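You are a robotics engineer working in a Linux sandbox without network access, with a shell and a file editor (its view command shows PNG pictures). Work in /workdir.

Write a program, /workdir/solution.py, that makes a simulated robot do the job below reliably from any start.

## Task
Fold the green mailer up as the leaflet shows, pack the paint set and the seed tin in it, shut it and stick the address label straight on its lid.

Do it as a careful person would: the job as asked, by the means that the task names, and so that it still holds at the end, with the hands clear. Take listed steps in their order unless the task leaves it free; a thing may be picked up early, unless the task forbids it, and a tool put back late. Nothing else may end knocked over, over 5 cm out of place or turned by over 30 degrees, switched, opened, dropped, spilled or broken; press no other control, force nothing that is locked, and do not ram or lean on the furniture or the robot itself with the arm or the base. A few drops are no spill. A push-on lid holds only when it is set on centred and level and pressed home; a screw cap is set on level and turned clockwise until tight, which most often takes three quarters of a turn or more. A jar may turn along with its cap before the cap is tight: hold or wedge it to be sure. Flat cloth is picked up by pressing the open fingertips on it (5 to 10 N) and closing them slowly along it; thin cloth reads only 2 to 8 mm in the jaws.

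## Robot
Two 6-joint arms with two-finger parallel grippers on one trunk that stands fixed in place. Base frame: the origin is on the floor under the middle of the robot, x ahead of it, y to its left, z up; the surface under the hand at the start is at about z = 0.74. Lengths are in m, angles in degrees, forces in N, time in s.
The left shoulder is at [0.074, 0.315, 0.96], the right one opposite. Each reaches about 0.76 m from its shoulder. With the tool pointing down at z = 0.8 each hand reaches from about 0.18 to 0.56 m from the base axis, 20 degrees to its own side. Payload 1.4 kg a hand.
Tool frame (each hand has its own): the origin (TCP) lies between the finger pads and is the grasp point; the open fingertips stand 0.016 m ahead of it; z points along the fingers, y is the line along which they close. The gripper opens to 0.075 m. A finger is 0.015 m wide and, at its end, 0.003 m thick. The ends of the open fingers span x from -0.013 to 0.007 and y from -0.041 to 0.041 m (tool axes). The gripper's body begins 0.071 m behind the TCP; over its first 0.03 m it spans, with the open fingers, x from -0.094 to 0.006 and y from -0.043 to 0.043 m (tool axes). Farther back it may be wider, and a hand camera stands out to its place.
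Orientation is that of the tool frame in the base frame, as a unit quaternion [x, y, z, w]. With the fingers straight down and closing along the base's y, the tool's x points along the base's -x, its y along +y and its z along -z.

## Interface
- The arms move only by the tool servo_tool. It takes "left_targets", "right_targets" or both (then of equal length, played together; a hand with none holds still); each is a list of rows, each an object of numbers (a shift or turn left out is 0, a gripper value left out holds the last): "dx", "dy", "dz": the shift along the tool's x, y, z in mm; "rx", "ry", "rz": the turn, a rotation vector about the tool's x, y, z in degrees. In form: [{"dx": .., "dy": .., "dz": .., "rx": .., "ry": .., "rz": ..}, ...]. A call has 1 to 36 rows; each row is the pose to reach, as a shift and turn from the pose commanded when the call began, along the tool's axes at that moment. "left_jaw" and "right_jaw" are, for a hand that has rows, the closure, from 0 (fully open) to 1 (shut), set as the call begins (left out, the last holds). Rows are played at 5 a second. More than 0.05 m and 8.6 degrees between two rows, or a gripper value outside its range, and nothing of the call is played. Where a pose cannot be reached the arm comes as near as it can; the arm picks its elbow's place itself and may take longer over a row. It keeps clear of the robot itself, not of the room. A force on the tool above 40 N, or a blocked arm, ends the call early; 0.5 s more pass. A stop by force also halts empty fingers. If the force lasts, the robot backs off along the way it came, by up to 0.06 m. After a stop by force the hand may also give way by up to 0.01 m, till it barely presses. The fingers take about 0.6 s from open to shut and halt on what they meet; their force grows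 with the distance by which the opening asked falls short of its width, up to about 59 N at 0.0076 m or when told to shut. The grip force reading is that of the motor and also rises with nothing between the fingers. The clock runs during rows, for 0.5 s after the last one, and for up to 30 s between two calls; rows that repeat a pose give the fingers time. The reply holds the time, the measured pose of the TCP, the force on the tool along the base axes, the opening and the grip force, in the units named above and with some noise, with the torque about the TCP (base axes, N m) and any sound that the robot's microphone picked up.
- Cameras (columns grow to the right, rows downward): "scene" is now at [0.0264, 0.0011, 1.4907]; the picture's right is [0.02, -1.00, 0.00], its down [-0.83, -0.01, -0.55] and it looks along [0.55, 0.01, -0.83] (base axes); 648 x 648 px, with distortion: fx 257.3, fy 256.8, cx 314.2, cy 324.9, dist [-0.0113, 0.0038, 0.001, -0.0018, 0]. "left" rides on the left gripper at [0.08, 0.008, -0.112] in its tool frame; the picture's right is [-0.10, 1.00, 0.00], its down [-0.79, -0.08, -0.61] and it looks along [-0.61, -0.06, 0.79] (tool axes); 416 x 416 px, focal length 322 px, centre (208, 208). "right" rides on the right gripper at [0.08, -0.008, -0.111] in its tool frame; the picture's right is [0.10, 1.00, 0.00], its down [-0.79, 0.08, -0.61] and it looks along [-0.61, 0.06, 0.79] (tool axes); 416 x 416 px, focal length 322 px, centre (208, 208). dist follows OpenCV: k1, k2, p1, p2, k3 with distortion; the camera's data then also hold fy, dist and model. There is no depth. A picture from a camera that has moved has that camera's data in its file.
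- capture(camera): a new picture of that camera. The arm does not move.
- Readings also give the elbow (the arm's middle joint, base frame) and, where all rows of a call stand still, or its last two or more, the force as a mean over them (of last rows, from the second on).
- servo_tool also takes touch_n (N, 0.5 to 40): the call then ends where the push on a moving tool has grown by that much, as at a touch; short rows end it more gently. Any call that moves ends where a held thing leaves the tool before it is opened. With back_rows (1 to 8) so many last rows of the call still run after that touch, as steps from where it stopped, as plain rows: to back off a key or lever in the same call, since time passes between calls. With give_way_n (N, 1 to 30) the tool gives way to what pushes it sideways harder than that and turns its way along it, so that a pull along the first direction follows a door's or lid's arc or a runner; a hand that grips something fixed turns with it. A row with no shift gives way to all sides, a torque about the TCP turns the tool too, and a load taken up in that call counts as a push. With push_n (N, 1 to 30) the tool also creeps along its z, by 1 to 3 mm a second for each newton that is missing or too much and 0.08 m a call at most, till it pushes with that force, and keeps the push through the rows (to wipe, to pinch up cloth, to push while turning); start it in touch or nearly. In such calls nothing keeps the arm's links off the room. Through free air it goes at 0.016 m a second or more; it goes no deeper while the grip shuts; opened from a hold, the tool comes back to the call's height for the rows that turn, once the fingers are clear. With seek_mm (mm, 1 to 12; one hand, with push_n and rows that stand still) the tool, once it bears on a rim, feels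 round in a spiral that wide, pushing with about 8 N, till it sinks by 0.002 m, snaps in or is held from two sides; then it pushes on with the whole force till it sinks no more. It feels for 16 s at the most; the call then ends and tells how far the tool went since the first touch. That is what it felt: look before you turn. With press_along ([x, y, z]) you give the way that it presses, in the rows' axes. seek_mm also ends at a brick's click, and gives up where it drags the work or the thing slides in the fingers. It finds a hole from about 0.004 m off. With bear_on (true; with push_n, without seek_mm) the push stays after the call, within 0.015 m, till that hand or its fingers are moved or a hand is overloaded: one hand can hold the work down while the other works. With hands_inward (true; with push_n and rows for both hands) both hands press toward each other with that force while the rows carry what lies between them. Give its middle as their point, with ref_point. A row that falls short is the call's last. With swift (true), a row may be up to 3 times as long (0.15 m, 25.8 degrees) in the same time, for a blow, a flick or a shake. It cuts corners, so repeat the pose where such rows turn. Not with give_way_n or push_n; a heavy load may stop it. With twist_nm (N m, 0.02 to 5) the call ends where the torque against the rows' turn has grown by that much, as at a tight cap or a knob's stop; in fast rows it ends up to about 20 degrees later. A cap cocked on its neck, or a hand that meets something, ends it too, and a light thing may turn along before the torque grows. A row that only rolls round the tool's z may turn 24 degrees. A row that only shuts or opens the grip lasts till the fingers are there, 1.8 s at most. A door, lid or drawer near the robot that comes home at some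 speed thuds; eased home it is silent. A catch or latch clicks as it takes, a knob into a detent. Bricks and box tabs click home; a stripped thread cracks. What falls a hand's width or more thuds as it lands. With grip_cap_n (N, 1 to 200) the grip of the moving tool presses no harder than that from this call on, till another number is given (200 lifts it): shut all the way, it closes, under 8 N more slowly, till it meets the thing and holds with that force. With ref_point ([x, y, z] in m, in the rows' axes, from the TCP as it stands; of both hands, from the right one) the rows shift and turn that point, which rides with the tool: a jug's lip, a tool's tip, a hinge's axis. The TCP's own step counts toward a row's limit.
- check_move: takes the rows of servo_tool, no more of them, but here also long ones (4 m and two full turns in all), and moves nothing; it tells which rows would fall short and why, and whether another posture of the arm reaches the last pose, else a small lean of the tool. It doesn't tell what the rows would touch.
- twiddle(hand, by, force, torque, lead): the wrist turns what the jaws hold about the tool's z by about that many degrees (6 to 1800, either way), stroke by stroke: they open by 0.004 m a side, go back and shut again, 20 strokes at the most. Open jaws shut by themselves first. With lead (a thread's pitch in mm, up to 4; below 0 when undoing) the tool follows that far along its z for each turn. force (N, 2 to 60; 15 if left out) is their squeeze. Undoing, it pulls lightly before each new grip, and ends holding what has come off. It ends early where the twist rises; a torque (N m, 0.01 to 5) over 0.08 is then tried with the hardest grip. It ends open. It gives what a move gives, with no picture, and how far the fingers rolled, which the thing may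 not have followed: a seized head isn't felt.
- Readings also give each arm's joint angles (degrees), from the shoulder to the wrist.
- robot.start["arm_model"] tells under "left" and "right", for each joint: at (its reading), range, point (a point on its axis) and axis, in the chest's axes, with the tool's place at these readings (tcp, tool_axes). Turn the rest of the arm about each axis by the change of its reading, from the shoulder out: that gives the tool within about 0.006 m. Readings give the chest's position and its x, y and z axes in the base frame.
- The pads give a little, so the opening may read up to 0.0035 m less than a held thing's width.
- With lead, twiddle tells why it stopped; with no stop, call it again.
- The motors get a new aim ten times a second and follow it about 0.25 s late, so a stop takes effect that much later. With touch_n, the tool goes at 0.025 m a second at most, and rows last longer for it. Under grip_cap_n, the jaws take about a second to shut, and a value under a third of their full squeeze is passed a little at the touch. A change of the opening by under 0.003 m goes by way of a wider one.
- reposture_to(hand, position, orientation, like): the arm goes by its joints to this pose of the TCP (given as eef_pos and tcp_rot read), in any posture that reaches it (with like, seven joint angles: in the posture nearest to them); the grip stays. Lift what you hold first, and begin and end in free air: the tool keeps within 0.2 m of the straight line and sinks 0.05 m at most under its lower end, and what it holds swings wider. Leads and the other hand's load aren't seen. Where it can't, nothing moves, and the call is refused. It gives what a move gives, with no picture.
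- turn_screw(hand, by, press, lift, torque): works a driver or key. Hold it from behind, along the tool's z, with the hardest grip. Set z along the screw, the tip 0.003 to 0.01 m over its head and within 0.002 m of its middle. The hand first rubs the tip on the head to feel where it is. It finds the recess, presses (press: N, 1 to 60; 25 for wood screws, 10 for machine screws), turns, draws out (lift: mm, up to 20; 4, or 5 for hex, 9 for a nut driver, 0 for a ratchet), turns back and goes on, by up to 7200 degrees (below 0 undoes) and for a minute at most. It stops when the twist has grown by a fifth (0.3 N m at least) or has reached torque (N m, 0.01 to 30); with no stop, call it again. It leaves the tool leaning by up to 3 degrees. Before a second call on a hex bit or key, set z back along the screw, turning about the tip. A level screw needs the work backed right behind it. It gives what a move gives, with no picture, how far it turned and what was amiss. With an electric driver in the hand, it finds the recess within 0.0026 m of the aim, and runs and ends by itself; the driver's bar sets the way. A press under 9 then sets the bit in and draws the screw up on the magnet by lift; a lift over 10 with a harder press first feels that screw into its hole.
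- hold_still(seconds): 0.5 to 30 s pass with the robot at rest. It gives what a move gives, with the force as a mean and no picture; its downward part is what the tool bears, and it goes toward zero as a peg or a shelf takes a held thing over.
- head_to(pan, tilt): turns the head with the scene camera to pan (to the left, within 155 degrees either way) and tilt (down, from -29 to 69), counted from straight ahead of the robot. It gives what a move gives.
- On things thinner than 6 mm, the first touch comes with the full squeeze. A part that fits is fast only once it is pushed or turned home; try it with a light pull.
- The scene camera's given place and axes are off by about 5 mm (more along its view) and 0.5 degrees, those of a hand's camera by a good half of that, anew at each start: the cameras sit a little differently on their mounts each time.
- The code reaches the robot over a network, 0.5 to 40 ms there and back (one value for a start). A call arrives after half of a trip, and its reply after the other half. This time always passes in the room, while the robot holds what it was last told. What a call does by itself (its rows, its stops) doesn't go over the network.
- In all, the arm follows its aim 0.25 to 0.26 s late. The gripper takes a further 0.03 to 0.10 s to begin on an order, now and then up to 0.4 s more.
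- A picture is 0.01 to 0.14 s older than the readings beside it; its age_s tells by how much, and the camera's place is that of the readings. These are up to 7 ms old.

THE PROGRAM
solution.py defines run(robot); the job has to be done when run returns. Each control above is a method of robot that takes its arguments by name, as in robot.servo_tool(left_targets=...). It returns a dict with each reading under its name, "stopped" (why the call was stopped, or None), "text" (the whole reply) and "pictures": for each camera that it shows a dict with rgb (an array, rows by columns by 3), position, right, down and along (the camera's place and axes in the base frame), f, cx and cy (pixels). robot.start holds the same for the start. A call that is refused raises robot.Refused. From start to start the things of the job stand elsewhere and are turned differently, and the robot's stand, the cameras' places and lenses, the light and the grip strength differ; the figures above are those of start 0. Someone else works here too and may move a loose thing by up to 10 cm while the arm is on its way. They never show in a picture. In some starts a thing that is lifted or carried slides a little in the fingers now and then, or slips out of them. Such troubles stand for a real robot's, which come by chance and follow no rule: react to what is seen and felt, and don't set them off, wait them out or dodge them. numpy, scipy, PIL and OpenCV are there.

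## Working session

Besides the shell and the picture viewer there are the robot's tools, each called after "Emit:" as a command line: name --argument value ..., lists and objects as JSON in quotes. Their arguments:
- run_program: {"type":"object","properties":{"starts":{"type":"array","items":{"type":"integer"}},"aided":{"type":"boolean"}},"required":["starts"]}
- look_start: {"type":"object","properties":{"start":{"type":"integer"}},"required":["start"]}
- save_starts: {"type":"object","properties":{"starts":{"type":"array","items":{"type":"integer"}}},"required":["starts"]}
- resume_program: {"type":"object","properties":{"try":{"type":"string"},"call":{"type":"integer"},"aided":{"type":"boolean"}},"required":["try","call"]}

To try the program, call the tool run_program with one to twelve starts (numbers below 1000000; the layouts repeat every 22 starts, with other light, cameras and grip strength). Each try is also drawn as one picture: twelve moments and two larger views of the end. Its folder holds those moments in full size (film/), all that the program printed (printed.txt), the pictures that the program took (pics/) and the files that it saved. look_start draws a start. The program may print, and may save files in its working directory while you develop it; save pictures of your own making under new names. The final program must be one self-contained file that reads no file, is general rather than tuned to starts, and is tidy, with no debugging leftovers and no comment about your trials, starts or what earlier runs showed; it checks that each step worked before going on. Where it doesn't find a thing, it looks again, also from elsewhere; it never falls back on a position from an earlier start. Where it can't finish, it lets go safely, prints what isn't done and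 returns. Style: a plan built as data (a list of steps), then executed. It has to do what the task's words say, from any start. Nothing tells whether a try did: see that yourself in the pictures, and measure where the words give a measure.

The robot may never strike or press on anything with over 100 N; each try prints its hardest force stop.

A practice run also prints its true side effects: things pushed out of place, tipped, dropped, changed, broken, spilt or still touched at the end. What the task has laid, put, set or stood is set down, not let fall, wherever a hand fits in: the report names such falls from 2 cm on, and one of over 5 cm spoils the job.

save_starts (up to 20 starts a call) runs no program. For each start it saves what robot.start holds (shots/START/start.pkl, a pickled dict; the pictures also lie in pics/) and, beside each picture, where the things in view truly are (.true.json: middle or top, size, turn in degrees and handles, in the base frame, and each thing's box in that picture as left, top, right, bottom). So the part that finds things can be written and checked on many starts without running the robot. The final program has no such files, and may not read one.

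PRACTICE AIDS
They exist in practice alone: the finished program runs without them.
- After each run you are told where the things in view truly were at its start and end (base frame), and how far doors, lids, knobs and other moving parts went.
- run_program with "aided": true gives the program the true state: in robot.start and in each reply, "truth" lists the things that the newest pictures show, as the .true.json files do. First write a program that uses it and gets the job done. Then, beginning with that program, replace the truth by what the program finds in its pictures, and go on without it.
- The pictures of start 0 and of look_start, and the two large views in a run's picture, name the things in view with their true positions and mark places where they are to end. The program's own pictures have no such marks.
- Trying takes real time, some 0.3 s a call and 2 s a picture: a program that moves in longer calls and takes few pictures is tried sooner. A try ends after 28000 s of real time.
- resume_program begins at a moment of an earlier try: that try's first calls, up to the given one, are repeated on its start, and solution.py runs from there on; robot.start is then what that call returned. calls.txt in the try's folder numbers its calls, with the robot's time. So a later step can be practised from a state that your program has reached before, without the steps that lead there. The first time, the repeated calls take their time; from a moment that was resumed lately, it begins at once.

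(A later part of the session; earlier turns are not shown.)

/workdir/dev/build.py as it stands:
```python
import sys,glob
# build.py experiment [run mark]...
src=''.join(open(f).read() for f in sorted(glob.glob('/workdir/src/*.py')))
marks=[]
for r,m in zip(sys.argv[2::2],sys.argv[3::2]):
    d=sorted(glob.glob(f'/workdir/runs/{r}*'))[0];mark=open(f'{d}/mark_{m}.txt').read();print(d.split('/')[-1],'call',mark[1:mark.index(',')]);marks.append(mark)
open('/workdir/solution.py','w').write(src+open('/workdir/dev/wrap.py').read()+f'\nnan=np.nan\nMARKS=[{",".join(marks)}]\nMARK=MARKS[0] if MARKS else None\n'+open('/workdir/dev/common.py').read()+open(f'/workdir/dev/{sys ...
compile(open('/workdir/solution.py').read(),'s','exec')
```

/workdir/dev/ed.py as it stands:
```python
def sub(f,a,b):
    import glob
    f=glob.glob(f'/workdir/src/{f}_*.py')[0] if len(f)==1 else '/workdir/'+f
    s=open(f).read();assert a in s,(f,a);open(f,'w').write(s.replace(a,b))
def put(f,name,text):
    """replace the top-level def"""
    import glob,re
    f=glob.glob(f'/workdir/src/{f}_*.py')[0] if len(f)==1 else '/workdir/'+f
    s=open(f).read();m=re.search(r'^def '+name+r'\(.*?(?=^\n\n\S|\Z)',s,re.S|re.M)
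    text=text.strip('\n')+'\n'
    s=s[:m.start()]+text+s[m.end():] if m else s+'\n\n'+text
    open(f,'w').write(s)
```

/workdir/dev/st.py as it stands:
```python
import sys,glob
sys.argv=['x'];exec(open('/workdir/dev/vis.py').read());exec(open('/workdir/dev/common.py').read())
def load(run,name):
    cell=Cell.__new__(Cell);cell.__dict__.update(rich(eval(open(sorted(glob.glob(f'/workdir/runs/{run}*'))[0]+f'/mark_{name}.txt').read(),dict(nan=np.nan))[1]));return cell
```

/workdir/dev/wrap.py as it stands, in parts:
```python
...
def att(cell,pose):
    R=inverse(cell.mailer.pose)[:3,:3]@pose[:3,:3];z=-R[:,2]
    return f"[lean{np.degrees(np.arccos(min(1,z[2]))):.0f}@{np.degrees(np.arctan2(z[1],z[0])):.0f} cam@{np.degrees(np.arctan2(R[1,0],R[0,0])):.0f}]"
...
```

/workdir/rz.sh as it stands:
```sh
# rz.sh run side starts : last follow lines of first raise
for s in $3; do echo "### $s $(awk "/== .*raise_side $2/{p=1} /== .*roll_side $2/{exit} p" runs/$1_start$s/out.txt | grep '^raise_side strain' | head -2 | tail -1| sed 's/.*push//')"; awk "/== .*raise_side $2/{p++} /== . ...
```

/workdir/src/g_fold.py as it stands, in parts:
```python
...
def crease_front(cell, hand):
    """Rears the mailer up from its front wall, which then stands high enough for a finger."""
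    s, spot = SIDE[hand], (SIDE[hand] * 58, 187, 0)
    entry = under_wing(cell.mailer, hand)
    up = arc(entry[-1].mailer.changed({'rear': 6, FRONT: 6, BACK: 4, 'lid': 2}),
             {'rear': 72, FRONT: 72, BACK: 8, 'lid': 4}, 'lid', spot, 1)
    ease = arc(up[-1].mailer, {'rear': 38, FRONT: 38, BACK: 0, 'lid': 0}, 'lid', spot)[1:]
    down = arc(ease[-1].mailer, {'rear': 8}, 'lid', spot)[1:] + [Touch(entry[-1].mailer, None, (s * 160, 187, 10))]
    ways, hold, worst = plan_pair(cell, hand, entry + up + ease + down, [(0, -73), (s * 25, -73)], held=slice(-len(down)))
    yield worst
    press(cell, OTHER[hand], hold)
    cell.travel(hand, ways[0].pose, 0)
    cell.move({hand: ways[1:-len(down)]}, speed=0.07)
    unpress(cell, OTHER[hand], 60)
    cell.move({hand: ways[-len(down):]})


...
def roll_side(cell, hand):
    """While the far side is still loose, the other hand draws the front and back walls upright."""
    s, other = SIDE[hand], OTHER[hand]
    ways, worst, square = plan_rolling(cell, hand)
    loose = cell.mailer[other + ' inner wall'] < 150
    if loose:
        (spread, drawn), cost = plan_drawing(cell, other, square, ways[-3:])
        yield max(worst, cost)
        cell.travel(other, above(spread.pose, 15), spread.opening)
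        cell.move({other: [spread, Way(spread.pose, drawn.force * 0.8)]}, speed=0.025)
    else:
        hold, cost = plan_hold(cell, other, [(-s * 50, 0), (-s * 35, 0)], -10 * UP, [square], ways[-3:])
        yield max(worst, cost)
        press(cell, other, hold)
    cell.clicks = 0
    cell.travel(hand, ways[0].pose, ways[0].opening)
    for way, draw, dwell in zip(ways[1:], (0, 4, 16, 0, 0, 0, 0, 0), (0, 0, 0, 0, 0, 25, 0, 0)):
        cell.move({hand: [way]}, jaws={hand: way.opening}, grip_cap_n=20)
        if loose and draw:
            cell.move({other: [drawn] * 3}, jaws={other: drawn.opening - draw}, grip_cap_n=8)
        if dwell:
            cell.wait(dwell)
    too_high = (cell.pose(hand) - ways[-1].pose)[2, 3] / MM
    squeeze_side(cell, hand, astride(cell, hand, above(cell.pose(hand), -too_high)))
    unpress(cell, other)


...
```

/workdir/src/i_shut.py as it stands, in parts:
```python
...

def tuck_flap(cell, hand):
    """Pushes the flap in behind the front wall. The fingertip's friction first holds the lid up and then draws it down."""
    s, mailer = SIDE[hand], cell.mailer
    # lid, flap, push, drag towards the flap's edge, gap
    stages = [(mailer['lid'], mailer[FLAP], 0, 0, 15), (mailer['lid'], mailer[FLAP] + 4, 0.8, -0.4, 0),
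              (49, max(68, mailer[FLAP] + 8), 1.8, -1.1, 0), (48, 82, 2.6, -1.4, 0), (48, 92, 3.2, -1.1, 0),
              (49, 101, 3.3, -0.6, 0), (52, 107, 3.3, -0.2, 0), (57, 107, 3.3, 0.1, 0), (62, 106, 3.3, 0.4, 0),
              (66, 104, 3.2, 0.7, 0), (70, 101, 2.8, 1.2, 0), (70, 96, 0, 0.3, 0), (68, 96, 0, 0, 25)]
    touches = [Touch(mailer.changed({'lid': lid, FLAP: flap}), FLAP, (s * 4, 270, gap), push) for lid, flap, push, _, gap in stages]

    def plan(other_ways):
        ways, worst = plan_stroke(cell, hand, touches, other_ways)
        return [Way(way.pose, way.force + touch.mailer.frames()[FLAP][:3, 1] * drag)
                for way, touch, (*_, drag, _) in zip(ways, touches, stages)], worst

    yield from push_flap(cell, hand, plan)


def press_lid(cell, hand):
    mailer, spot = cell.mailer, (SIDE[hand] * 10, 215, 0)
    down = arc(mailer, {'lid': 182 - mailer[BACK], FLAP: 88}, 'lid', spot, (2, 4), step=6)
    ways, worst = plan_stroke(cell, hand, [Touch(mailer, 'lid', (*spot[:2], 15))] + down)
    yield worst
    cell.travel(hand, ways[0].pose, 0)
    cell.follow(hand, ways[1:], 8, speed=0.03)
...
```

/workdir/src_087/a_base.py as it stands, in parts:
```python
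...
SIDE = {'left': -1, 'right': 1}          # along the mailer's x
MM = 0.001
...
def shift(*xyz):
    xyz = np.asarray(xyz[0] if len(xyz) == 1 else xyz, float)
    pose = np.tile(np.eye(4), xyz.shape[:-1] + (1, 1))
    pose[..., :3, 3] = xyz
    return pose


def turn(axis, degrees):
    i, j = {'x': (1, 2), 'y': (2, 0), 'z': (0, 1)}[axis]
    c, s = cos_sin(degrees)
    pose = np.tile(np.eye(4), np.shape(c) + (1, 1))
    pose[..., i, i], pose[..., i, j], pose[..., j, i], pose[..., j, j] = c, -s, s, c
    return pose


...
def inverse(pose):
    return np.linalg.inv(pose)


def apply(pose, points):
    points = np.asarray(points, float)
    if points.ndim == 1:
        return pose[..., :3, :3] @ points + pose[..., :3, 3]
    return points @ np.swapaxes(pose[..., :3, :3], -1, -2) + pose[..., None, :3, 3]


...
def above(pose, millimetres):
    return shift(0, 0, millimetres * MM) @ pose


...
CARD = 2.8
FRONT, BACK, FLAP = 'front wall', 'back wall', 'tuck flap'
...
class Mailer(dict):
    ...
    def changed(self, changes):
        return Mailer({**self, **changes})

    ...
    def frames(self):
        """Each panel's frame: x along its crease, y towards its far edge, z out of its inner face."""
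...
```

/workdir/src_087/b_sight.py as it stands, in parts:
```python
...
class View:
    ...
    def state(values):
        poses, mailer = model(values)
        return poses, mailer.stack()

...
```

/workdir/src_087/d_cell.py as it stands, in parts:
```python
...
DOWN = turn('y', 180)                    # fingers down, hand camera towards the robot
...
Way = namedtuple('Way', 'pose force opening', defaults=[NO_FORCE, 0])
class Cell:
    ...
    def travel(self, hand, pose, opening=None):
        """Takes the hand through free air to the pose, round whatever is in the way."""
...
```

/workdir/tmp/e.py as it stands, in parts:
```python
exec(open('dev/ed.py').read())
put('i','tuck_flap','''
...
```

Emit:
resume_program --try "087_start14" --call 1276 --aided true

```text
start 14: the program ran to its end; ended at 2040 s after 247 calls; force stops 0; side effects: none; picture: runs/088_start14/film.png
truly, at the start (base frame, m): green mailer middle [0.476, 0.049, 0.741], turned -29.0 degrees; paint set middle [0.445, 0.365, 0.758], turned -142.0 degrees; green mailer inside top [0.478, 0.053, 0.743], turned -29.0 degrees; seed tin middle [0.389, 0.436, 0.758], turned -142.0 degrees; address label middle [0.447, -0.346, 0.815], turned -87.0 degrees; green mailer left inner wall middle [0.307, 0.144, 0.741], turned to 0.0 degrees (shut 90.0, open 0.0); green mailer left wall top middle [0.337, 0.128, 0.741], turned to 0.0 degrees (shut 90.0, open 0.0); green mailer left outer wall middle [0.367, 0.11, 0.741], turned to -0.0 degrees (shut 90.0, open 0.0); green mailer left back ear middle [0.418, 0.181, 0.741], turned to 0.0 degrees (shut 90.0, open 0.0); green mailer left front ear middle [0.333, 0.03, 0.741], turned to -0.0 degrees (shut 90.0, open 0.0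); green mailer front wall middle [0.433, -0.027, 0.741], turned to 0.0 degrees (shut 90.0, open 0.0); green mailer left lid wing middle [0.47, 0.253, 0.741], turned to 0.0 degrees (shut 90.0, open 0.0); green mailer back wall middle [0.519, 0.126, 0.741], turned to -0.0 degrees (shut 90.0, open 0.0); gift board middle [0.415, 0.403, 0.744], turned -142.0 degrees; green mailer lid middle [0.562, 0.201, 0.741], turned to -0.0 degrees (shut 90.0, open 0.0); green mailer right front ear middle [0.534, -0.083, 0.741], turned to -0.0 degrees (shut 90.0, open 0.0)
truly, at the end (base frame, m): green mailer right wall top middle [0.423, -0.09, 0.804], turned to 93.0 degrees (shut 90.0, open 0.0); green mailer left wall top middle [0.42, 0.09, 0.805], turned to 89.9 degrees (shut 90.0, open 0.0); green mailer right front ear middle [0.389, -0.09, 0.774], turned to 89.5 degrees (shut 90.0, open 0.0); green mailer left front ear middle [0.385, 0.09, 0.774], turned to 89.5 degrees (shut 90.0, open 0.0); green mailer right lid wing middle [0.424, -0.082, 0.779], turned to 89.0 degrees (shut 90.0, open 0.0); green mailer right outer wall middle [0.423, -0.093, 0.773], turned to 89.6 degrees (shut 90.0, open 0.0); green mailer left lid wing middle [0.42, 0.083, 0.779], turned to 89.0 degrees (shut 90.0, open 0.0); green mailer left outer wall middle [0.419, 0.094, 0.773], turned to 89.6 degrees (shut 90.0, open 0.0); green mailer right inner wall middle [0.423, -0.086, 0.773], turned to 86.3 degrees (shut 90.0, open 0.0); green mailer left inner wall middle [0.42, 0.087, 0.774], turned to 89.4 degrees (shut 90.0, open 0.0); green mailer lid middle [0.421, 0.0, 0.803], turned to 90.8 degrees (shut 90.0, open 0.0); label feeder middle [0.492, -0.343, 0.777], turned -87.0 degrees; green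 mailer front wall middle [0.362, -0.001, 0.773], turned to 85.2 degrees (shut 90.0, open 0.0); green mailer tuck flap middle [0.367, -0.001, 0.772], turned to 88.6 degrees (shut 90.0, open 0.0); green mailer back wall middle [0.477, 0.001, 0.773], turned to 91.2 degrees (shut 90.0, open 0.0); gift board middle [0.415, 0.403, 0.744], turned -142.0 degrees
truly, parts that move: green mailer left inner wall turns from 90 (shut) to 0 (open) degrees: 0 at the start, 0 to 108.9 on the way, 89.4 at the end; green mailer left wall top turns from 90 (shut) to 0 (open) degrees: 0 at the start, -2.6 to 99.3 on the way, 89.9 at the end; green mailer left outer wall turns from 90 (shut) to 0 (open) degrees: -0 at the start, -0.1 to 96.8 on the way, 89.6 at the end; green mailer left back ear turns from 90 (shut) to 0 (open) degrees: 0 at the start, -1.4 to 141.6 on the way, 89.5 at the end; green mailer left front ear turns from 90 (shut) to 0 (open) degrees: -0 at the start, -9 to 146.3 on the way, 89.5 at the end; green mailer front wall turns from 90 (shut) to 0 (open) degrees: 0 at the start, 0 to 139.3 on the way, 85.2 at the end; green mailer left lid wing turns from 90 (shut) to 0 (open) degrees: 0 at the start, 0 to 146.5 on the way, 89 at the end; green mailer back wall turns from 90 (shut) to 0 (open) degrees: -0 at the start, -0 to 141.6 on the way, 91.2 at the end
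```

```bash
cd /workdir; d=$(ls -d runs/* | tail -1); echo $d; cat $d/out.txt | sed 's/^[0-9]* #[0-9]* *//;s/ w0//g;s/\.push_flap//' | cut -c1-170
```

```text
runs/088_start14
== 1833s #1276 curl_flap left 
  strain 0.6 
 l[10,-105,128] e[1,0,0] F[-0.3,-0.3,0.4] r[-10,64,49] e[0,0,-1] F[0.1,-0.0,-0.0] x=433 yaw=-88 B=91 lid=44 tuck=47 Lbe=90 Lt=90 Li=179 Lw=88 Rbe=90 Rt=93 Ri=179 Rw=88
 l[8,-89,118] e[-1,0,-2] F[-0.5,-0.5,0.9] r[-10,64,48] e[0,0,-1] F[0.1,0.1,-0.0] F=90
 l[8,-84,116] e[-1,-2,-2] F[-0.2,1.0,-0.0] r[-10,63,48] e[0,-1,-1] F[0.1,-0.8,0.1] lid=42 tuck=54
 l[8,-78,107] e[-1,-2,-1] F[0.2,1.9,-0.7] r[-10,63,48] e[0,-1,-1] F[0.3,-1.7,0.4] lid=40 tuck=67
 l[7,-72,96] e[-1,-2,-3] F[0.0,2.5,-0.7] r[-10,63,48] e[0,-1,-1] F[0.1,-1.8,0.3] tuck=78
 l[7,-63,88] e[-1,-3,-3] F[0.0,2.7,-0.9] r[-10,62,48] e[0,-2,-1] F[0.2,-2.1,0.3] tuck=90
 l[7,-52,81] e[-2,-3,-3] F[0.1,2.8,-0.9] r[-10,62,48] e[0,-1,-1] F[0.2,-2.2,0.3] lid=38 tuck=102
 l[7,-39,77] e[-2,-2,-3] F[0.1,2.5,-0.5] r[-10,62,48] e[0,-1,-1] F[0.2,-2.2,0.3] lid=36 tuck=115
 l[7,-39,77] e[-2,-2,-3] F[0.1,2.5,-0.5] r[-10,62,48] e[0,-1,-1] F[0.2,-2.2,0.3] 
 l[7,-39,77] e[-2,-2,-3] F[0.1,2.5,-0.5] r[-10,62,48] e[0,-1,-1] F[0.2,-2.2,0.3] 
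 l[7,-39,77] e[-2,-2,-3] F[0.1,2.6,-0.6] r[-10,62,48] e[0,-1,-1] F[0.2,-2.2,0.3] 
 l[7,-39,77] e[-2,-2,-3] F[0.1,2.5,-0.5] r[-10,62,48] e[0,-1,-1] F[0.2,-2.2,0.3] 
 l[8,-57,90] e[-1,2,1] F[0.2,0.9,-0.9] r[-10,64,48] e[0,0,-1] F[0.1,-1.2,0.3] tuck=94
 l[9,-76,102] e[1,1,1] F[-0.1,0.1,-0.3] r[-11,66,51] e[-1,2,2] F[-0.2,-0.0,-0.2] lid=38 tuck=68
 l[8,-104,114] e[-1,0,-1] F[0.0,-0.1,0.1] r[-9,66,51] e[1,3,2] F[-0.2,-0.3,-0.2] tuck=65
.unpress r[-8,65,108] e[2,1,-1] F[-0.2,-0.1,-0.0] 
  seen x=432 yaw=-88 F=90 B=91 lid=39 tuck=66 Lfe=90 Lbe=90 Lo=90 Lt=90 Li=180 Lw=89 Rfe=90 Rbe=90 Ro=90 Rt=90 Ri=180 Rw=89 |
== 1875s #1350 tuck_flap left 
  strain 0.2 
 l[-5,-61,157] e[-1,-1,0] F[0.1,0.1,-0.1] r[-10,65,49] e[0,0,0] F[0.3,-0.3,0.0] Lo=90 Ro=90
 l[-6,-56,137] e[-2,-1,-3] F[-0.3,-0.0,0.1] r[-9,62,50] e[0,-2,1] F[-0.2,-0.5,-0.3] x=430 lid=40 tuck=71
 l[-5,-62,117] e[-1,4,1] F[-0.3,0.6,-0.2] r[-10,61,50] e[0,-4,1] F[-0.4,-1.3,-0.3] lid=47 tuck=80
 l[-6,-56,113] e[-2,6,0] F[0.1,1.1,-0.4] r[-11,60,50] e[-1,-5,0] F[-0.1,-2.1,-0.3] tuck=88
 l[-7,-51,109] e[-3,7,2] F[0.1,1.6,-0.4] r[-11,60,50] e[-1,-5,1] F[-0.1,-2.5,-0.3] tuck=98
 l[-6,-46,104] e[-2,7,3] F[0.1,1.7,-0.7] r[-11,60,50] e[-1,-5,1] F[-0.1,-2.5,-0.4] tuck=106
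 l[-7,-44,96] e[-3,7,3] F[0.3,2.1,-1.0] r[-11,60,50] e[-1,-5,1] F[-0.1,-2.5,-0.3] lid=50 tuck=112
 l[-7,-47,85] e[-3,6,2] F[-0.0,1.7,-0.6] r[-11,60,50] e[-1,-5,1] F[-0.1,-2.5,-0.3] lid=54
 l[-8,-50,74] e[-4,5,0] F[-0.0,1.8,-0.1] r[-11,60,50] e[-1,-5,1] F[-0.1,-2.5,-0.3] 
 l[-8,-51,67] e[-4,6,0] F[-0.4,0.9,0.5] r[-11,60,50] e[-1,-5,1] F[-0.0,-2.5,-0.3] 
 l[-7,-51,65] e[-3,8,5] F[0.6,2.0,-2.1] r[-11,60,50] e[-1,-5,1] F[-0.4,-1.7,-0.6] 
 l[-4,-57,66] e[0,5,5] F[0.4,-0.5,-1.5] r[-10,67,51] e[0,2,2] F[-0.5,0.1,-0.3] x=427 F=89 tuck=109
 l[-6,-84,71] e[-2,0,0] F[-0.1,-0.2,0.3] r[-10,67,51] e[0,2,2] F[-0.3,-0.1,-0.3] lid=44 tuck=66
.unpress r[-9,66,108] e[1,1,-1] F[-0.3,0.0,0.2] 
  seen x=427 lid=46 tuck=97 | tuck+32 doubt131
  seen F=100 tuck=66 | F+13
  FAILED
== 1927s #1424 tuck_flap left RETRY
  strain 0.2 
 l[-6,-70,144] e[-2,-1,-2] F[0.0,-0.1,0.0] r[-9,64,48] e[1,0,-1] F[0.1,-0.2,0.1] 
 l[-6,-63,127] e[-2,0,-1] F[0.4,1.0,-0.3] r[-9,61,50] e[1,-3,1] F[-0.4,-0.3,-0.4] tuck=70
 l[-6,-64,116] e[-2,3,1] F[0.1,0.6,-0.0] r[-9,59,49] e[1,-5,-1] F[-0.4,-1.2,-0.3] x=425 lid=47 tuck=79
 l[-7,-60,111] e[-3,3,-1] F[0.2,1.6,-0.6] r[-10,58,48] e[0,-6,-1] F[-0.3,-1.8,-0.4] tuck=88
 l[-8,-55,106] e[-4,3,0] F[0.2,1.9,-0.8] r[-10,58,49] e[0,-6,0] F[-0.3,-2.2,-0.6] tuck=97
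 l[-8,-50,102] e[-4,4,2] F[0.4,2.2,-1.0] r[-10,57,49] e[0,-6,0] F[-0.2,-2.4,-0.5] tuck=106
 l[-7,-48,93] e[-3,3,2] F[0.6,2.8,-0.9] r[-10,57,49] e[0,-6,0] F[-0.2,-2.3,-0.5] lid=51 tuck=111
 l[-7,-50,85] e[-3,4,2] F[0.4,2.2,-0.8] r[-10,57,49] e[0,-6,-1] F[-0.2,-2.3,-0.4] lid=56
 l[-8,-51,75] e[-4,4,2] F[0.0,1.7,-1.0] r[-10,57,49] e[0,-6,0] F[-0.3,-2.2,-0.6] lid=61
 l[-8,-54,67] e[-4,3,1] F[0.0,1.7,-1.3] r[-10,57,49] e[0,-6,-1] F[-0.4,-2.0,-0.5] lid=66
 l[-7,-55,65] e[-3,4,6] F[0.6,2.4,-2.8] r[-10,58,48] e[0,-6,-1] F[-0.6,-1.3,-0.7] tuck=108
 l[-5,-58,66] e[-1,4,6] F[0.6,0.1,-2.0] r[-9,67,51] e[1,4,2] F[-0.3,-0.5,-0.6] F=86 tuck=101
 l[-5,-84,69] e[-1,0,-1] F[-0.2,-0.2,0.4] r[-9,66,51] e[1,2,2] F[-0.6,-0.0,-0.5] x=420 y=-2
.unpress r[-9,64,108] e[1,1,-1] F[-0.0,-0.1,0.0] 
  seen x=421 lid=65 tuck=97 | F+15 doubt42
== 1979s #1494 press_lid left 
.follow l[-11,-37,101] e[-1,-6,-6] F[0.0,-0.3,-0.4] 
.follow l[-11,-36,101] e[-1,-2,2] F[0.2,0.3,-2.0] 
.follow l[-11,-41,87] e[-1,-3,-4] F[0.0,-0.3,-1.2] 
.follow l[-12,-42,80] e[-2,-3,-2] F[0.3,0.2,-1.5] 
.follow l[-13,-42,70] e[-3,-1,-3] F[0.3,-0.3,-0.8] 
.follow l[-12,-43,63] e[-2,-2,-2] F[0.2,0.1,-0.8] 
.wait l[-12,-43,62] e[-2,-2,-2] F[0.2,-0.0,-0.6] r[179,-44,234] e[0,-1,0] F[-0.3,0.0,-0.0] lid=91 tuck=89 Lfe=90 Rfe=90
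.unpress l[-10,-41,114] e[0,0,-1] F[-0.1,-0.3,0.2] 
  seen lid=92 tuck=86 | F+15
```

```bash
cd /workdir && python3 - <<'E'
exec(open('dev/ed.py').read())
sub('i',"    cell.travel(hand, ways[0].pose, 0)\n    for way in ways:\n        given","    cell.travel(hand, ways[0].pose, ways[0].opening)\n    for way in ways:\n        given")
put('i','tuck_flap','''
def tuck_flap(cell, hand):
    """One fingertip pushes the flap in behind the front wall; the other one then brings the lid down."""
    s, mailer, opening = SIDE[hand], cell.mailer, 40
    lid, flap = mailer['lid'], mailer[FLAP]
    # lid, flap, push, drag towards the flap's edge; gaps (mm) at the flap, at the lid and upwards
    stages = [(lid, flap, 0, 0, 2, 8, 20), (lid, flap + 3, 0.5, -0.3, 0, 7, 0), ((lid + 46) / 2, flap / 2 + 47, 1.4, -0.7, 0, 6, 0),
              (46, 92, 2.2, -0.7, 0, 5, 0), (47, 101, 2.8, -0.3, 0, 3, 0), (50, 108, 3.2, 0.1, 0, 1, 0),
              (56, 109, 3.2, 0.5, 0, 0, 0), (62, 108, 3.1, 0.8, 0, 0, 0), (67, 106, 2.9, 1.1, 0, 0, 0),
              (72, 102, 2.4, 1.3, 0, 0, 0), (72, 98, 0, 0.8, 5, 0, 0), (72, 98, 0, 0, 5, 0, 45)]
    states = [mailer.changed({'lid': row[0], FLAP: row[1]}) for row in stages]

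    def way(lean, roll, frames, push, drag, gap, lid_gap, up):
        tip = apply(frames[FLAP], np.array([s * 4, 28, -CARD / 2 - gap]) * MM)
        under_lid = apply(inverse(frames['lid']), tip)[2] / MM + CARD / 2 + lid_gap
        nod = np.degrees(np.arcsin(min(under_lid / opening, 0.9)) - np.arcsin(frames['lid'][2, 1]))
        return Way(above(shift(tip), up) @ turn('z', mailer['yaw']) @ turn('x', nod) @ shift(0, opening / 2 * MM, lean / 11 * MM)
                   @ turn('y', s * lean) @ turn('z', roll) @ DOWN @ shift(0, 0, -16 * MM),
                   frames[FLAP][:3, :3] @ (0, drag, push), opening)

    options = [[way(lean, roll, state.frames(), *row[2:]) for state, row in zip(states, stages)]
               for lean in (10, 20, 0, 30, 40) for roll in (0, 180)]
    yield from push_flap(cell, hand, partial(best_ways, cell, hand, options, states, skip=[FLAP]))
''')
E
cat > tmp/t.py <<'E'
exec(open('/workdir/dev/st.py').read())
cell=load('088_start14',1350)
def push_flap(cell,hand,plan):
    W,c=plan([]);print(c)
    for w in W: print(att(cell,w.pose),[(apply(inverse(cell.mailer.pose)@w.pose,(0,y,.016))/MM).round() for y in(-.02,.02)],inverse(cell.mailer.pose)[:3,:3]@w.force)
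    yield 0
next(tuck_flap(cell,'left'))
E
python3 tmp/t.py; OMP_NUM_THREADS=1 timeout 500 python3 dev/sim.py late 18; grep -A1 'curl\|tuck_f' tmp/sim18.txt; python3 dev/build.py c1 087_start14 1276
```

```text
0.0
[lean12@-146 cam@179] [array([ -4., -43., 165.]), array([ -4.,  -4., 170.])] [0. 0. 0.]
[lean13@-141 cam@179] [array([ -4., -42., 142.]), array([ -4.,  -3., 147.])] [-0.   0.4 -0.4]
[lean17@-126 cam@178] [array([ -4., -45., 130.]), array([ -4.,  -6., 140.])] [-0.   1.4 -0.8]
[lean19@-122 cam@177] [array([ -4., -45., 119.]), array([ -4.,  -7., 131.])] [-0.   2.1 -0.9]
[lean15@-131 cam@178] [array([ -4., -42., 115.]), array([ -4.,  -3., 123.])] [-0.   2.6 -1.2]
[lean13@-139 cam@178] [array([ -4., -42., 108.]), array([ -4.,  -2., 114.])] [-0.   3.  -1.2]
[lean16@-129 cam@178] [array([ -4., -45.,  98.]), array([ -4.,  -6., 106.])] [-0.   3.  -1.2]
[lean21@-119 cam@177] [array([ -4., -49.,  87.]), array([ -4., -11., 100.])] [-0.   2.9 -1.3]
[lean26@-113 cam@176] [array([ -4., -51.,  78.]), array([ -4., -15.,  94.])] [-0.   2.8 -1.4]
[lean31@-109 cam@175] [array([ -4., -54.,  69.]), array([ -4., -19.,  89.])] [ 0.   2.3 -1.5]
[lean33@-108 cam@175] [array([ -4., -61.,  70.]), array([ -4., -27.,  91.])] [ 0.  -0.1 -0.8]
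[lean33@-108 cam@175] [array([ -4., -61., 115.]), array([ -4., -27., 136.])] [0. 0. 0.]
== 334s #224 curl_flap left 
  strain 0.2 
== 369s #264 tuck_flap left 
  strain 0.4 
087_start14 call 1276
```

Emit:
resume_program --try "087_start14" --call 1276 --aided true

```text
start 14: the program ran to its end; ended at 1993 s after 227 calls; force stops 0; side effects: none; picture: runs/089_start14/film.png
truly, at the start (base frame, m): green mailer middle [0.476, 0.049, 0.741], turned -29.0 degrees; paint set middle [0.445, 0.365, 0.758], turned -142.0 degrees; green mailer inside top [0.478, 0.053, 0.743], turned -29.0 degrees; seed tin middle [0.389, 0.436, 0.758], turned -142.0 degrees; address label middle [0.447, -0.346, 0.815], turned -87.0 degrees; green mailer left inner wall middle [0.307, 0.144, 0.741], turned to 0.0 degrees (shut 90.0, open 0.0); green mailer left wall top middle [0.337, 0.128, 0.741], turned to 0.0 degrees (shut 90.0, open 0.0); green mailer left outer wall middle [0.367, 0.11, 0.741], turned to -0.0 degrees (shut 90.0, open 0.0); green mailer left back ear middle [0.418, 0.181, 0.741], turned to 0.0 degrees (shut 90.0, open 0.0); green mailer left front ear middle [0.333, 0.03, 0.741], turned to -0.0 degrees (shut 90.0, open 0.0); green mailer front wall middle [0.433, -0.027, 0.741], turned to 0.0 degrees (shut 90.0, open 0.0); green mailer left lid wing middle [0.47, 0.253, 0.741], turned to 0.0 degrees (shut 90.0, open 0.0); green mailer back wall middle [0.519, 0.126, 0.741], turned to -0.0 degrees (shut 90.0, open 0.0); gift board middle [0.415, 0.403, 0.744], turned -142.0 degrees; green mailer lid middle [0.562, 0.201, 0.741], turned to -0.0 degrees (shut 90.0, open 0.0); green mailer right front ear middle [0.534, -0.083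, 0.741], turned to -0.0 degrees (shut 90.0, open 0.0)
truly, at the end (base frame, m): green mailer middle [0.434, 0.004, 0.741], turned -91.0 degrees; paint set middle [0.434, 0.048, 0.752], turned 179.0 degrees; address label middle [0.447, -0.346, 0.815], turned -87.0 degrees; gift board middle [0.415, 0.403, 0.744], turned -142.0 degrees; label feeder middle [0.492, -0.343, 0.777], turned -87.0 degrees
truly, parts that move: green mailer left inner wall turns from 90 (shut) to 0 (open) degrees: 0 at the start, 0 to 89.4 on the way, 89.4 at the end; green mailer left wall top turns from 90 (shut) to 0 (open) degrees: 0 at the start, 0 to 90 on the way, 89.9 at the end; green mailer left outer wall turns from 90 (shut) to 0 (open) degrees: -0 at the start, -0 to 89.6 on the way, 89.6 at the end; green mailer left back ear turns from 90 (shut) to 0 (open) degrees: 0 at the start, 0 to 0 on the way, 0 at the end; green mailer left front ear turns from 90 (shut) to 0 (open) degrees: -0 at the start, -0 to -0 on the way, -0 at the end; green mailer front wall turns from 90 (shut) to 0 (open) degrees: 0 at the start, 0 to 90.2 on the way, 90.2 at the end; green mailer left lid wing turns from 90 (shut) to 0 (open) degrees: 0 at the start, 0 to 88.8 on the way, 88.1 at the end; green mailer back wall turns from 90 (shut) to 0 (open) degrees: -0 at the start, -0 to 91.2 on the way, 91.2 at the end
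```

```bash
cd /workdir; d=$(ls -d runs/* | tail -1); echo $d; sed -n '19,$p' $d/out.txt | sed 's/^[0-9]* #[0-9]* *//;s/ w0//g;s/\.push_flap//' | cut -c1-150
```

```text
runs/089_start14
  seen x=433 yaw=-88 F=95 B=92 lid=38 tuck=67 Lfe=90 Lbe=90 Lo=90 Lt=90 Li=180 Lw=89 Rfe=90 Rbe=90 Ro=90 Rt=90 Ri=180 Rw=92 |
== 1875s #1350 tuck_flap left 
  strain 0.3 
 l[-6,-25,169] e[0,-1,-2] F[-0.7,-0.3,0.7] w40 r[-11,64,49] e[-1,0,0] F[0.1,0.0,0.0] 
 l[-6,-23,147] e[-1,0,-1] F[0.4,0.5,-0.3] w40 r[-10,63,49] e[0,-2,0] F[0.2,-0.5,-0.1] x=430 lid=40 tuck=68
 l[-6,-27,140] e[-1,1,1] F[0.3,1.4,-1.2] w40 r[-10,62,49] e[0,-3,0] F[-0.1,-1.0,-0.2] lid=43 tuck=78
 l[-6,-23,132] e[-1,4,4] F[0.6,2.4,-2.1] w40 r[-10,61,49] e[0,-3,0] F[-0.0,-1.8,-0.2] lid=50 tuck=86
 l[-4,-24,124] e[2,0,2] F[-0.0,3.3,-1.9] w40 r[-10,61,48] e[0,-4,-1] F[0.2,-2.3,-0.1] lid=54
 l[-4,-25,116] e[1,-2,1] F[-0.0,4.1,-2.3] w40 r[-11,61,49] e[-1,-4,0] F[-0.3,-2.2,-0.4] lid=57 tuck=90
 l[-4,-29,108] e[2,-2,2] F[0.5,4.6,-3.0] w40 r[-11,61,48] e[-1,-4,-1] F[-0.2,-2.3,-0.3] lid=62
 l[-3,-34,98] e[2,-2,1] F[0.3,4.3,-2.2] w40 r[-10,60,49] e[0,-4,-1] F[-0.2,-2.3,-0.2] lid=69
 l[-3,-38,90] e[2,-3,0] F[-0.2,3.8,-2.1] w40 r[-10,61,49] e[0,-3,-1] F[-0.2,-2.1,-0.3] lid=74 tuck=88
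 l[-6,-43,77] e[-1,-4,-5] F[-0.8,2.4,-0.3] w40 r[-10,62,49] e[0,-3,-1] F[-0.0,-2.0,-0.3] lid=77 tuck=84
 l[-6,-49,82] e[-1,-3,-1] F[0.7,1.2,-2.0] w40 r[-7,67,50] e[3,3,0] F[-0.8,0.1,-0.6] lid=75 tuck=74
 l[-5,-43,130] e[1,1,2] F[0.5,0.5,-0.6] w40 r[-9,65,49] e[1,1,0] F[-0.5,0.2,-0.4] x=432 lid=52 tuck=69
.unpress r[-9,65,109] e[1,1,0] F[-0.2,0.0,-0.1] 
  seen lid=47 tuck=97 | tuck+32 doubt60
  seen F=89 tuck=65 |
  FAILED
== 1926s #1420 tuck_flap left RETRY
  strain 1.1 
 l[-5,-36,158] e[0,0,-2] F[-0.3,-0.1,0.5] w40 r[-9,65,48] e[1,1,-1] F[-0.6,0.4,-0.4] yaw=-90 lid=46 tuck=65
 l[-8,-33,135] e[-2,0,-1] F[0.3,0.6,-0.4] w40 r[-10,62,48] e[0,-2,-1] F[0.3,-0.6,0.1] x=430 lid=48 tuck=67
 l[-8,-31,131] e[-2,0,-2] F[-0.1,1.3,-0.4] w40 r[-10,60,47] e[0,-3,-2] F[0.1,-1.1,0.2] tuck=77
 l[-6,-24,130] e[-1,3,1] F[0.2,1.8,-0.8] w40 r[-10,60,48] e[0,-3,-1] F[-0.0,-1.7,-0.1] lid=52 tuck=84
 l[-5,-24,125] e[1,0,2] F[0.0,3.1,-2.0] w40 r[-10,60,48] e[0,-3,-1] F[-0.2,-2.0,-0.2] lid=55
 l[-4,-26,115] e[1,-4,0] F[0.0,3.9,-1.7] w40 r[-10,60,48] e[0,-4,-1] F[0.1,-2.7,0.0] lid=60
 l[-4,-30,108] e[1,-4,2] F[0.6,4.7,-3.0] w40 r[-10,60,48] e[0,-4,-1] F[0.2,-2.7,0.2] lid=65
 l[-4,-35,98] e[1,-4,0] F[0.5,4.4,-2.4] w40 r[-10,60,47] e[0,-4,-2] F[0.2,-2.7,0.1] lid=71
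 l[-4,-38,90] e[1,-3,0] F[0.5,4.7,-2.9] w40 r[-10,60,48] e[0,-3,-1] F[0.0,-2.4,0.0] lid=76
 l[-8,-44,77] e[-3,-5,-5] F[0.0,3.5,-1.7] w40 r[-9,61,47] e[0,-3,-2] F[-0.3,-1.6,-0.1] lid=79 tuck=81
 l[-7,-49,81] e[-2,-3,-3] F[0.4,0.9,-1.4] w40 r[-11,67,52] e[-1,3,3] F[-0.4,0.1,-0.5] lid=75 tuck=75
 l[-6,-43,130] e[0,0,1] F[0.4,0.5,-0.7] w40 r[-9,66,49] e[1,2,0] F[-0.3,-0.2,-0.3] x=432 lid=52 tuck=67
.unpress r[-8,64,108] e[2,1,-1] F[-0.0,-0.4,-0.1] 
  seen lid=52 tuck=97 | tuck+32 doubt112
  seen tuck=66 |
  FAILED
GAVE UP tuck the flap in
.let_go l[-182,-49,231] e[-1,0,-2] F[0.3,0.1,-0.0] w55 y=2 lid=50 tuck=65
.let_go r[184,-45,236] e[1,0,2] F[-0.6,0.4,-0.1] w15 
```

```bash
cd /workdir; cat src/i_shut.py
```

```text
# ------------------------------------------------------------------------------------- shutting

def fold_wing(cell, hand):
    """At first the fingers bear on the wing's edge, which bends the lid least."""
    s, mailer, wing = SIDE[hand], cell.mailer, hand + ' lid wing'
    x, hooked = s * 122, (-s, 1, -0.6)
    entry = [Touch(mailer, wing, spot, point=hooked) for spot in ((s * 150, 165, 22), (x, 165, 10), (x, 165, 0))]
    fold = [Touch(mailer.changed({wing: angle, 'lid': mailer['lid'] + 12 * cos_sin(angle)[0]}), wing,
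                  (x, np.interp(angle, (50, 110), (165, 176)), 0), 2, point=hooked if angle < 60 else None)
            for angle in np.linspace(mailer[wing] + 14, 146, 11)]
    ease = arc(fold[-1].mailer, {wing: 75, 'lid': mailer['lid']}, wing, (x, 176, 0), 0, (x, 176, 10))
    yield from stroke(cell, hand, entry + fold, ease, [(-5, 0), (-5, -10), (-5, 10)], 4.5, 20, slice(-len(ease), None))


def plan_flap(cell, hand, hold, lean):
    """The ways on which the pinched flap is folded while the lid comes to lean back so far, and their strain."""
    s, mailer, most = SIDE[hand], cell.mailer, 89 - lean / 3
    lids = (0, 90 - lean - mailer[BACK])
    stages = [(mailer, 45), (mailer, 0)] + [
        (mailer.changed({FLAP: angle, 'lid': np.interp(angle, (45, most), lids)}), back)
        for angle, back in zip((*np.linspace(mailer[FLAP] + 15, most, 7), 72, 58, 58), (0,) * 9 + (45,))]
    states = [state for state, _ in stages]
    frames = [state.frames()[FLAP] for state in states]
    options = [[Way(frame @ shift(s * x * MM, 42 * MM, 0) @ turn('z', -s * slant) @ turn('x', 90) @ turn('z', roll)
                    @ shift(0, 0, -back * MM)) for frame, (_, back) in zip(frames, stages)]
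               for slant in range(40, 71, 10) for x in (60, 50) for roll in (0, 180)]
    ways, worst = best_ways(cell, hand, options, states, [hold], [FLAP])
    return ways, worst + (lean / 22) ** 2


def fold_flap(cell, hand):
    """Pinches the tuck flap and turns it about its crease, while the lid stays about upright."""
    hold, cost = plan_ridge(cell, OTHER[hand], [cell.mailer, cell.mailer.changed({FLAP: 90})])
    ways, worst = min((plan_flap(cell, hand, hold, lean) for lean in (3, 8, 13, 18)), key=lambda plan: plan[1])
    yield max(worst, cost)
    press(cell, OTHER[hand], hold)
    cell.travel(hand, ways[0].pose, 30)
    cell.move({hand: [ways[1]] * 2})
    cell.set_jaws(hand, 0, 6, grip_cap_n=60)
    cell.move({hand: ways[2:-3]})
    cell.wait(20)
    cell.move({hand: ways[-3:-1]})
    cell.set_jaws(hand, 20)
    cell.move({hand: ways[-1:]})
    unpress(cell, OTHER[hand])


def lower_lid(cell, hand):
    """With the fingertips astride the flap's crease, presses the lid down so that its wings go in."""
    s, mailer = SIDE[hand], cell.mailer
    states = [mailer] + [mailer.changed({'lid': angle}) for angle in np.linspace(mailer['lid'], 80, 9)]
    crests = [apply(state.frames()[FLAP], (s * 15 * MM, 0, 0)) + 20 * MM * UP * (state is mailer) for state in states]
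    pushes = [0] + [np.interp(state['lid'], (10, 30, 80), (5, 3.5, 1.8)) for state in states[1:]]
    attitudes = [turn('z', mailer['yaw']) @ turn('y', s * lean) @ turn('x', nod) @ turn('z', roll) @ DOWN
                 for nod in (0, 10) for lean in (10, 20, 0, 30, 40) for roll in (0, 180)]
    options = [[Way(shift(crest) @ attitude @ shift(0, 0, -15 * MM), -push * UP, 20) for crest, push in zip(crests, pushes)]
               for attitude in attitudes]
    (over, *ways), worst = best_ways(cell, hand, options, states)
    yield worst
    cell.travel(hand, over.pose, over.opening)
    cell.follow(hand, ways, 6, speed=0.035)
    cell.wait(20)
    cell.move({hand: [Way(way.pose) for way in ways[:3:-1]] + [above(ways[4].pose, 25)]})


def push_flap(cell, hand, plan):
    """Goes through the ways that plan(the other hand's ways) gives, while the other hand backs the lid's crease."""
    s, other, back = SIDE[hand], OTHER[hand], cell.mailer.pose[:3, 1]
    stops, cost = plan_stroke(cell, other, [Touch(cell.mailer, BACK, (s * 10, 104, gap), 2, point=(s * 0.7, 0.15, -1))
                                            for gap in (15, 0)])
    ways, worst = plan(stops)
    yield max(worst, cost)
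    cell.travel(other, stops[0].pose, 0)
    cell.travel(hand, ways[0].pose, ways[0].opening)
    for way in ways:
        given = np.clip((cell.pose(other) - cell.aimed(other))[:3, 3] @ back, 0, 0.01)
        cell.move({hand: [Way(shift(given * back) @ way.pose, way.force)],
                   other: [Way(stops[1].pose, -0.9 * back * (way.force @ back))]})
    unpress(cell, other, 60)


def curl_flap(cell, hand):
    """With the backs of the fingers, pushes the flap's edge towards the lid's crease: so the flap folds and the lid stays."""
    s, mailer = SIDE[hand], cell.mailer
    rest = min(mailer[FLAP], 62)
    # flap, how far the lid is raised, push, gap
    stages = [(rest, 0, 0, 18), (rest, 0, 0, 0),
              *zip(np.linspace(rest + 11, 118, 6), np.linspace(4, 8, 6), (0.9, 1.6, 2.1, 2.3, 2.3, 2.3), [0] * 6),
              *[(118, 8, 2.3, 0)] * 4, (96, 6, 1.2, 0), (74, 3, 0, 0), (62, 0, 0, 22)]
    states = [mailer.changed({FLAP: flap, 'lid': mailer['lid'] - raised}) for flap, raised, *_ in stages]

    def way(attitude, state, flap, _, push, gap):
        frames = state.frames()
        edge = apply(frames[FLAP], (s * 4 * MM, 56 * MM, 0))
        towards = unit(apply(frames['lid'], (s * 4 * MM, 0, 0)) - edge)
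        return Way(shift(edge - gap * MM * towards) @ attitude @ turn('y', -np.interp(flap, (55, 118), (22, 42)))
                   @ shift(19 * MM, 0, 0), push * towards)

    attitudes = [turn('z', mailer['yaw'] + 90 + s * heading) @ turn('x', s * lean) @ DOWN
                 for lean in (0, 15, -15, 30, -30) for heading in (15, 0, 30, -15, 45)]
    options = [[way(attitude, state, *stage) for state, stage in zip(states, stages)] for attitude in attitudes]
    yield from push_flap(cell, hand, partial(best_ways, cell, hand, options, states, skip=[FLAP]))


def tuck_flap(cell, hand):
    """One fingertip pushes the flap in behind the front wall; the other one then brings the lid down."""
    s, mailer, opening = SIDE[hand], cell.mailer, 40
    lid, flap = mailer['lid'], mailer[FLAP]
    # lid, flap, push, drag towards the flap's edge; gaps (mm) at the flap, at the lid and upwards
    stages = [(lid, flap, 0, 0, 2, 8, 20), (lid, flap + 3, 0.5, -0.3, 0, 7, 0), ((lid + 46) / 2, flap / 2 + 47, 1.4, -0.7, 0, 6, 0),
              (46, 92, 2.2, -0.7, 0, 5, 0), (47, 101, 2.8, -0.3, 0, 3, 0), (50, 108, 3.2, 0.1, 0, 1, 0),
              (56, 109, 3.2, 0.5, 0, 0, 0), (62, 108, 3.1, 0.8, 0, 0, 0), (67, 106, 2.9, 1.1, 0, 0, 0),
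              (72, 102, 2.4, 1.3, 0, 0, 0), (72, 98, 0, 0.8, 5, 0, 0), (72, 98, 0, 0, 5, 0, 45)]
    states = [mailer.changed({'lid': row[0], FLAP: row[1]}) for row in stages]

    def way(lean, roll, frames, push, drag, gap, lid_gap, up):
        tip = apply(frames[FLAP], np.array([s * 4, 28, -CARD / 2 - gap]) * MM)
        under_lid = apply(inverse(frames['lid']), tip)[2] / MM + CARD / 2 + lid_gap
        nod = np.degrees(np.arcsin(min(under_lid / opening, 0.9)) - np.arcsin(frames['lid'][2, 1]))
        return Way(above(shift(tip), up) @ turn('z', mailer['yaw']) @ turn('x', nod) @ shift(0, opening / 2 * MM, lean / 11 * MM)
                   @ turn('y', s * lean) @ turn('z', roll) @ DOWN @ shift(0, 0, -16 * MM),
                   frames[FLAP][:3, :3] @ (0, drag, push), opening)

    options = [[way(lean, roll, state.frames(), *row[2:]) for state, row in zip(states, stages)]
               for lean in (10, 20, 0, 30, 40) for roll in (0, 180)]
    yield from push_flap(cell, hand, partial(best_ways, cell, hand, options, states, skip=[FLAP]))


def press_lid(cell, hand):
    mailer, spot = cell.mailer, (SIDE[hand] * 10, 215, 0)
    down = arc(mailer, {'lid': 182 - mailer[BACK], FLAP: 88}, 'lid', spot, (2, 4), step=6)
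    ways, worst = plan_stroke(cell, hand, [Touch(mailer, 'lid', (*spot[:2], 15))] + down)
    yield worst
    cell.travel(hand, ways[0].pose, 0)
    cell.follow(hand, ways[1:], 8, speed=0.03)
    cell.wait(30)
    unpress(cell, hand, 50)
```

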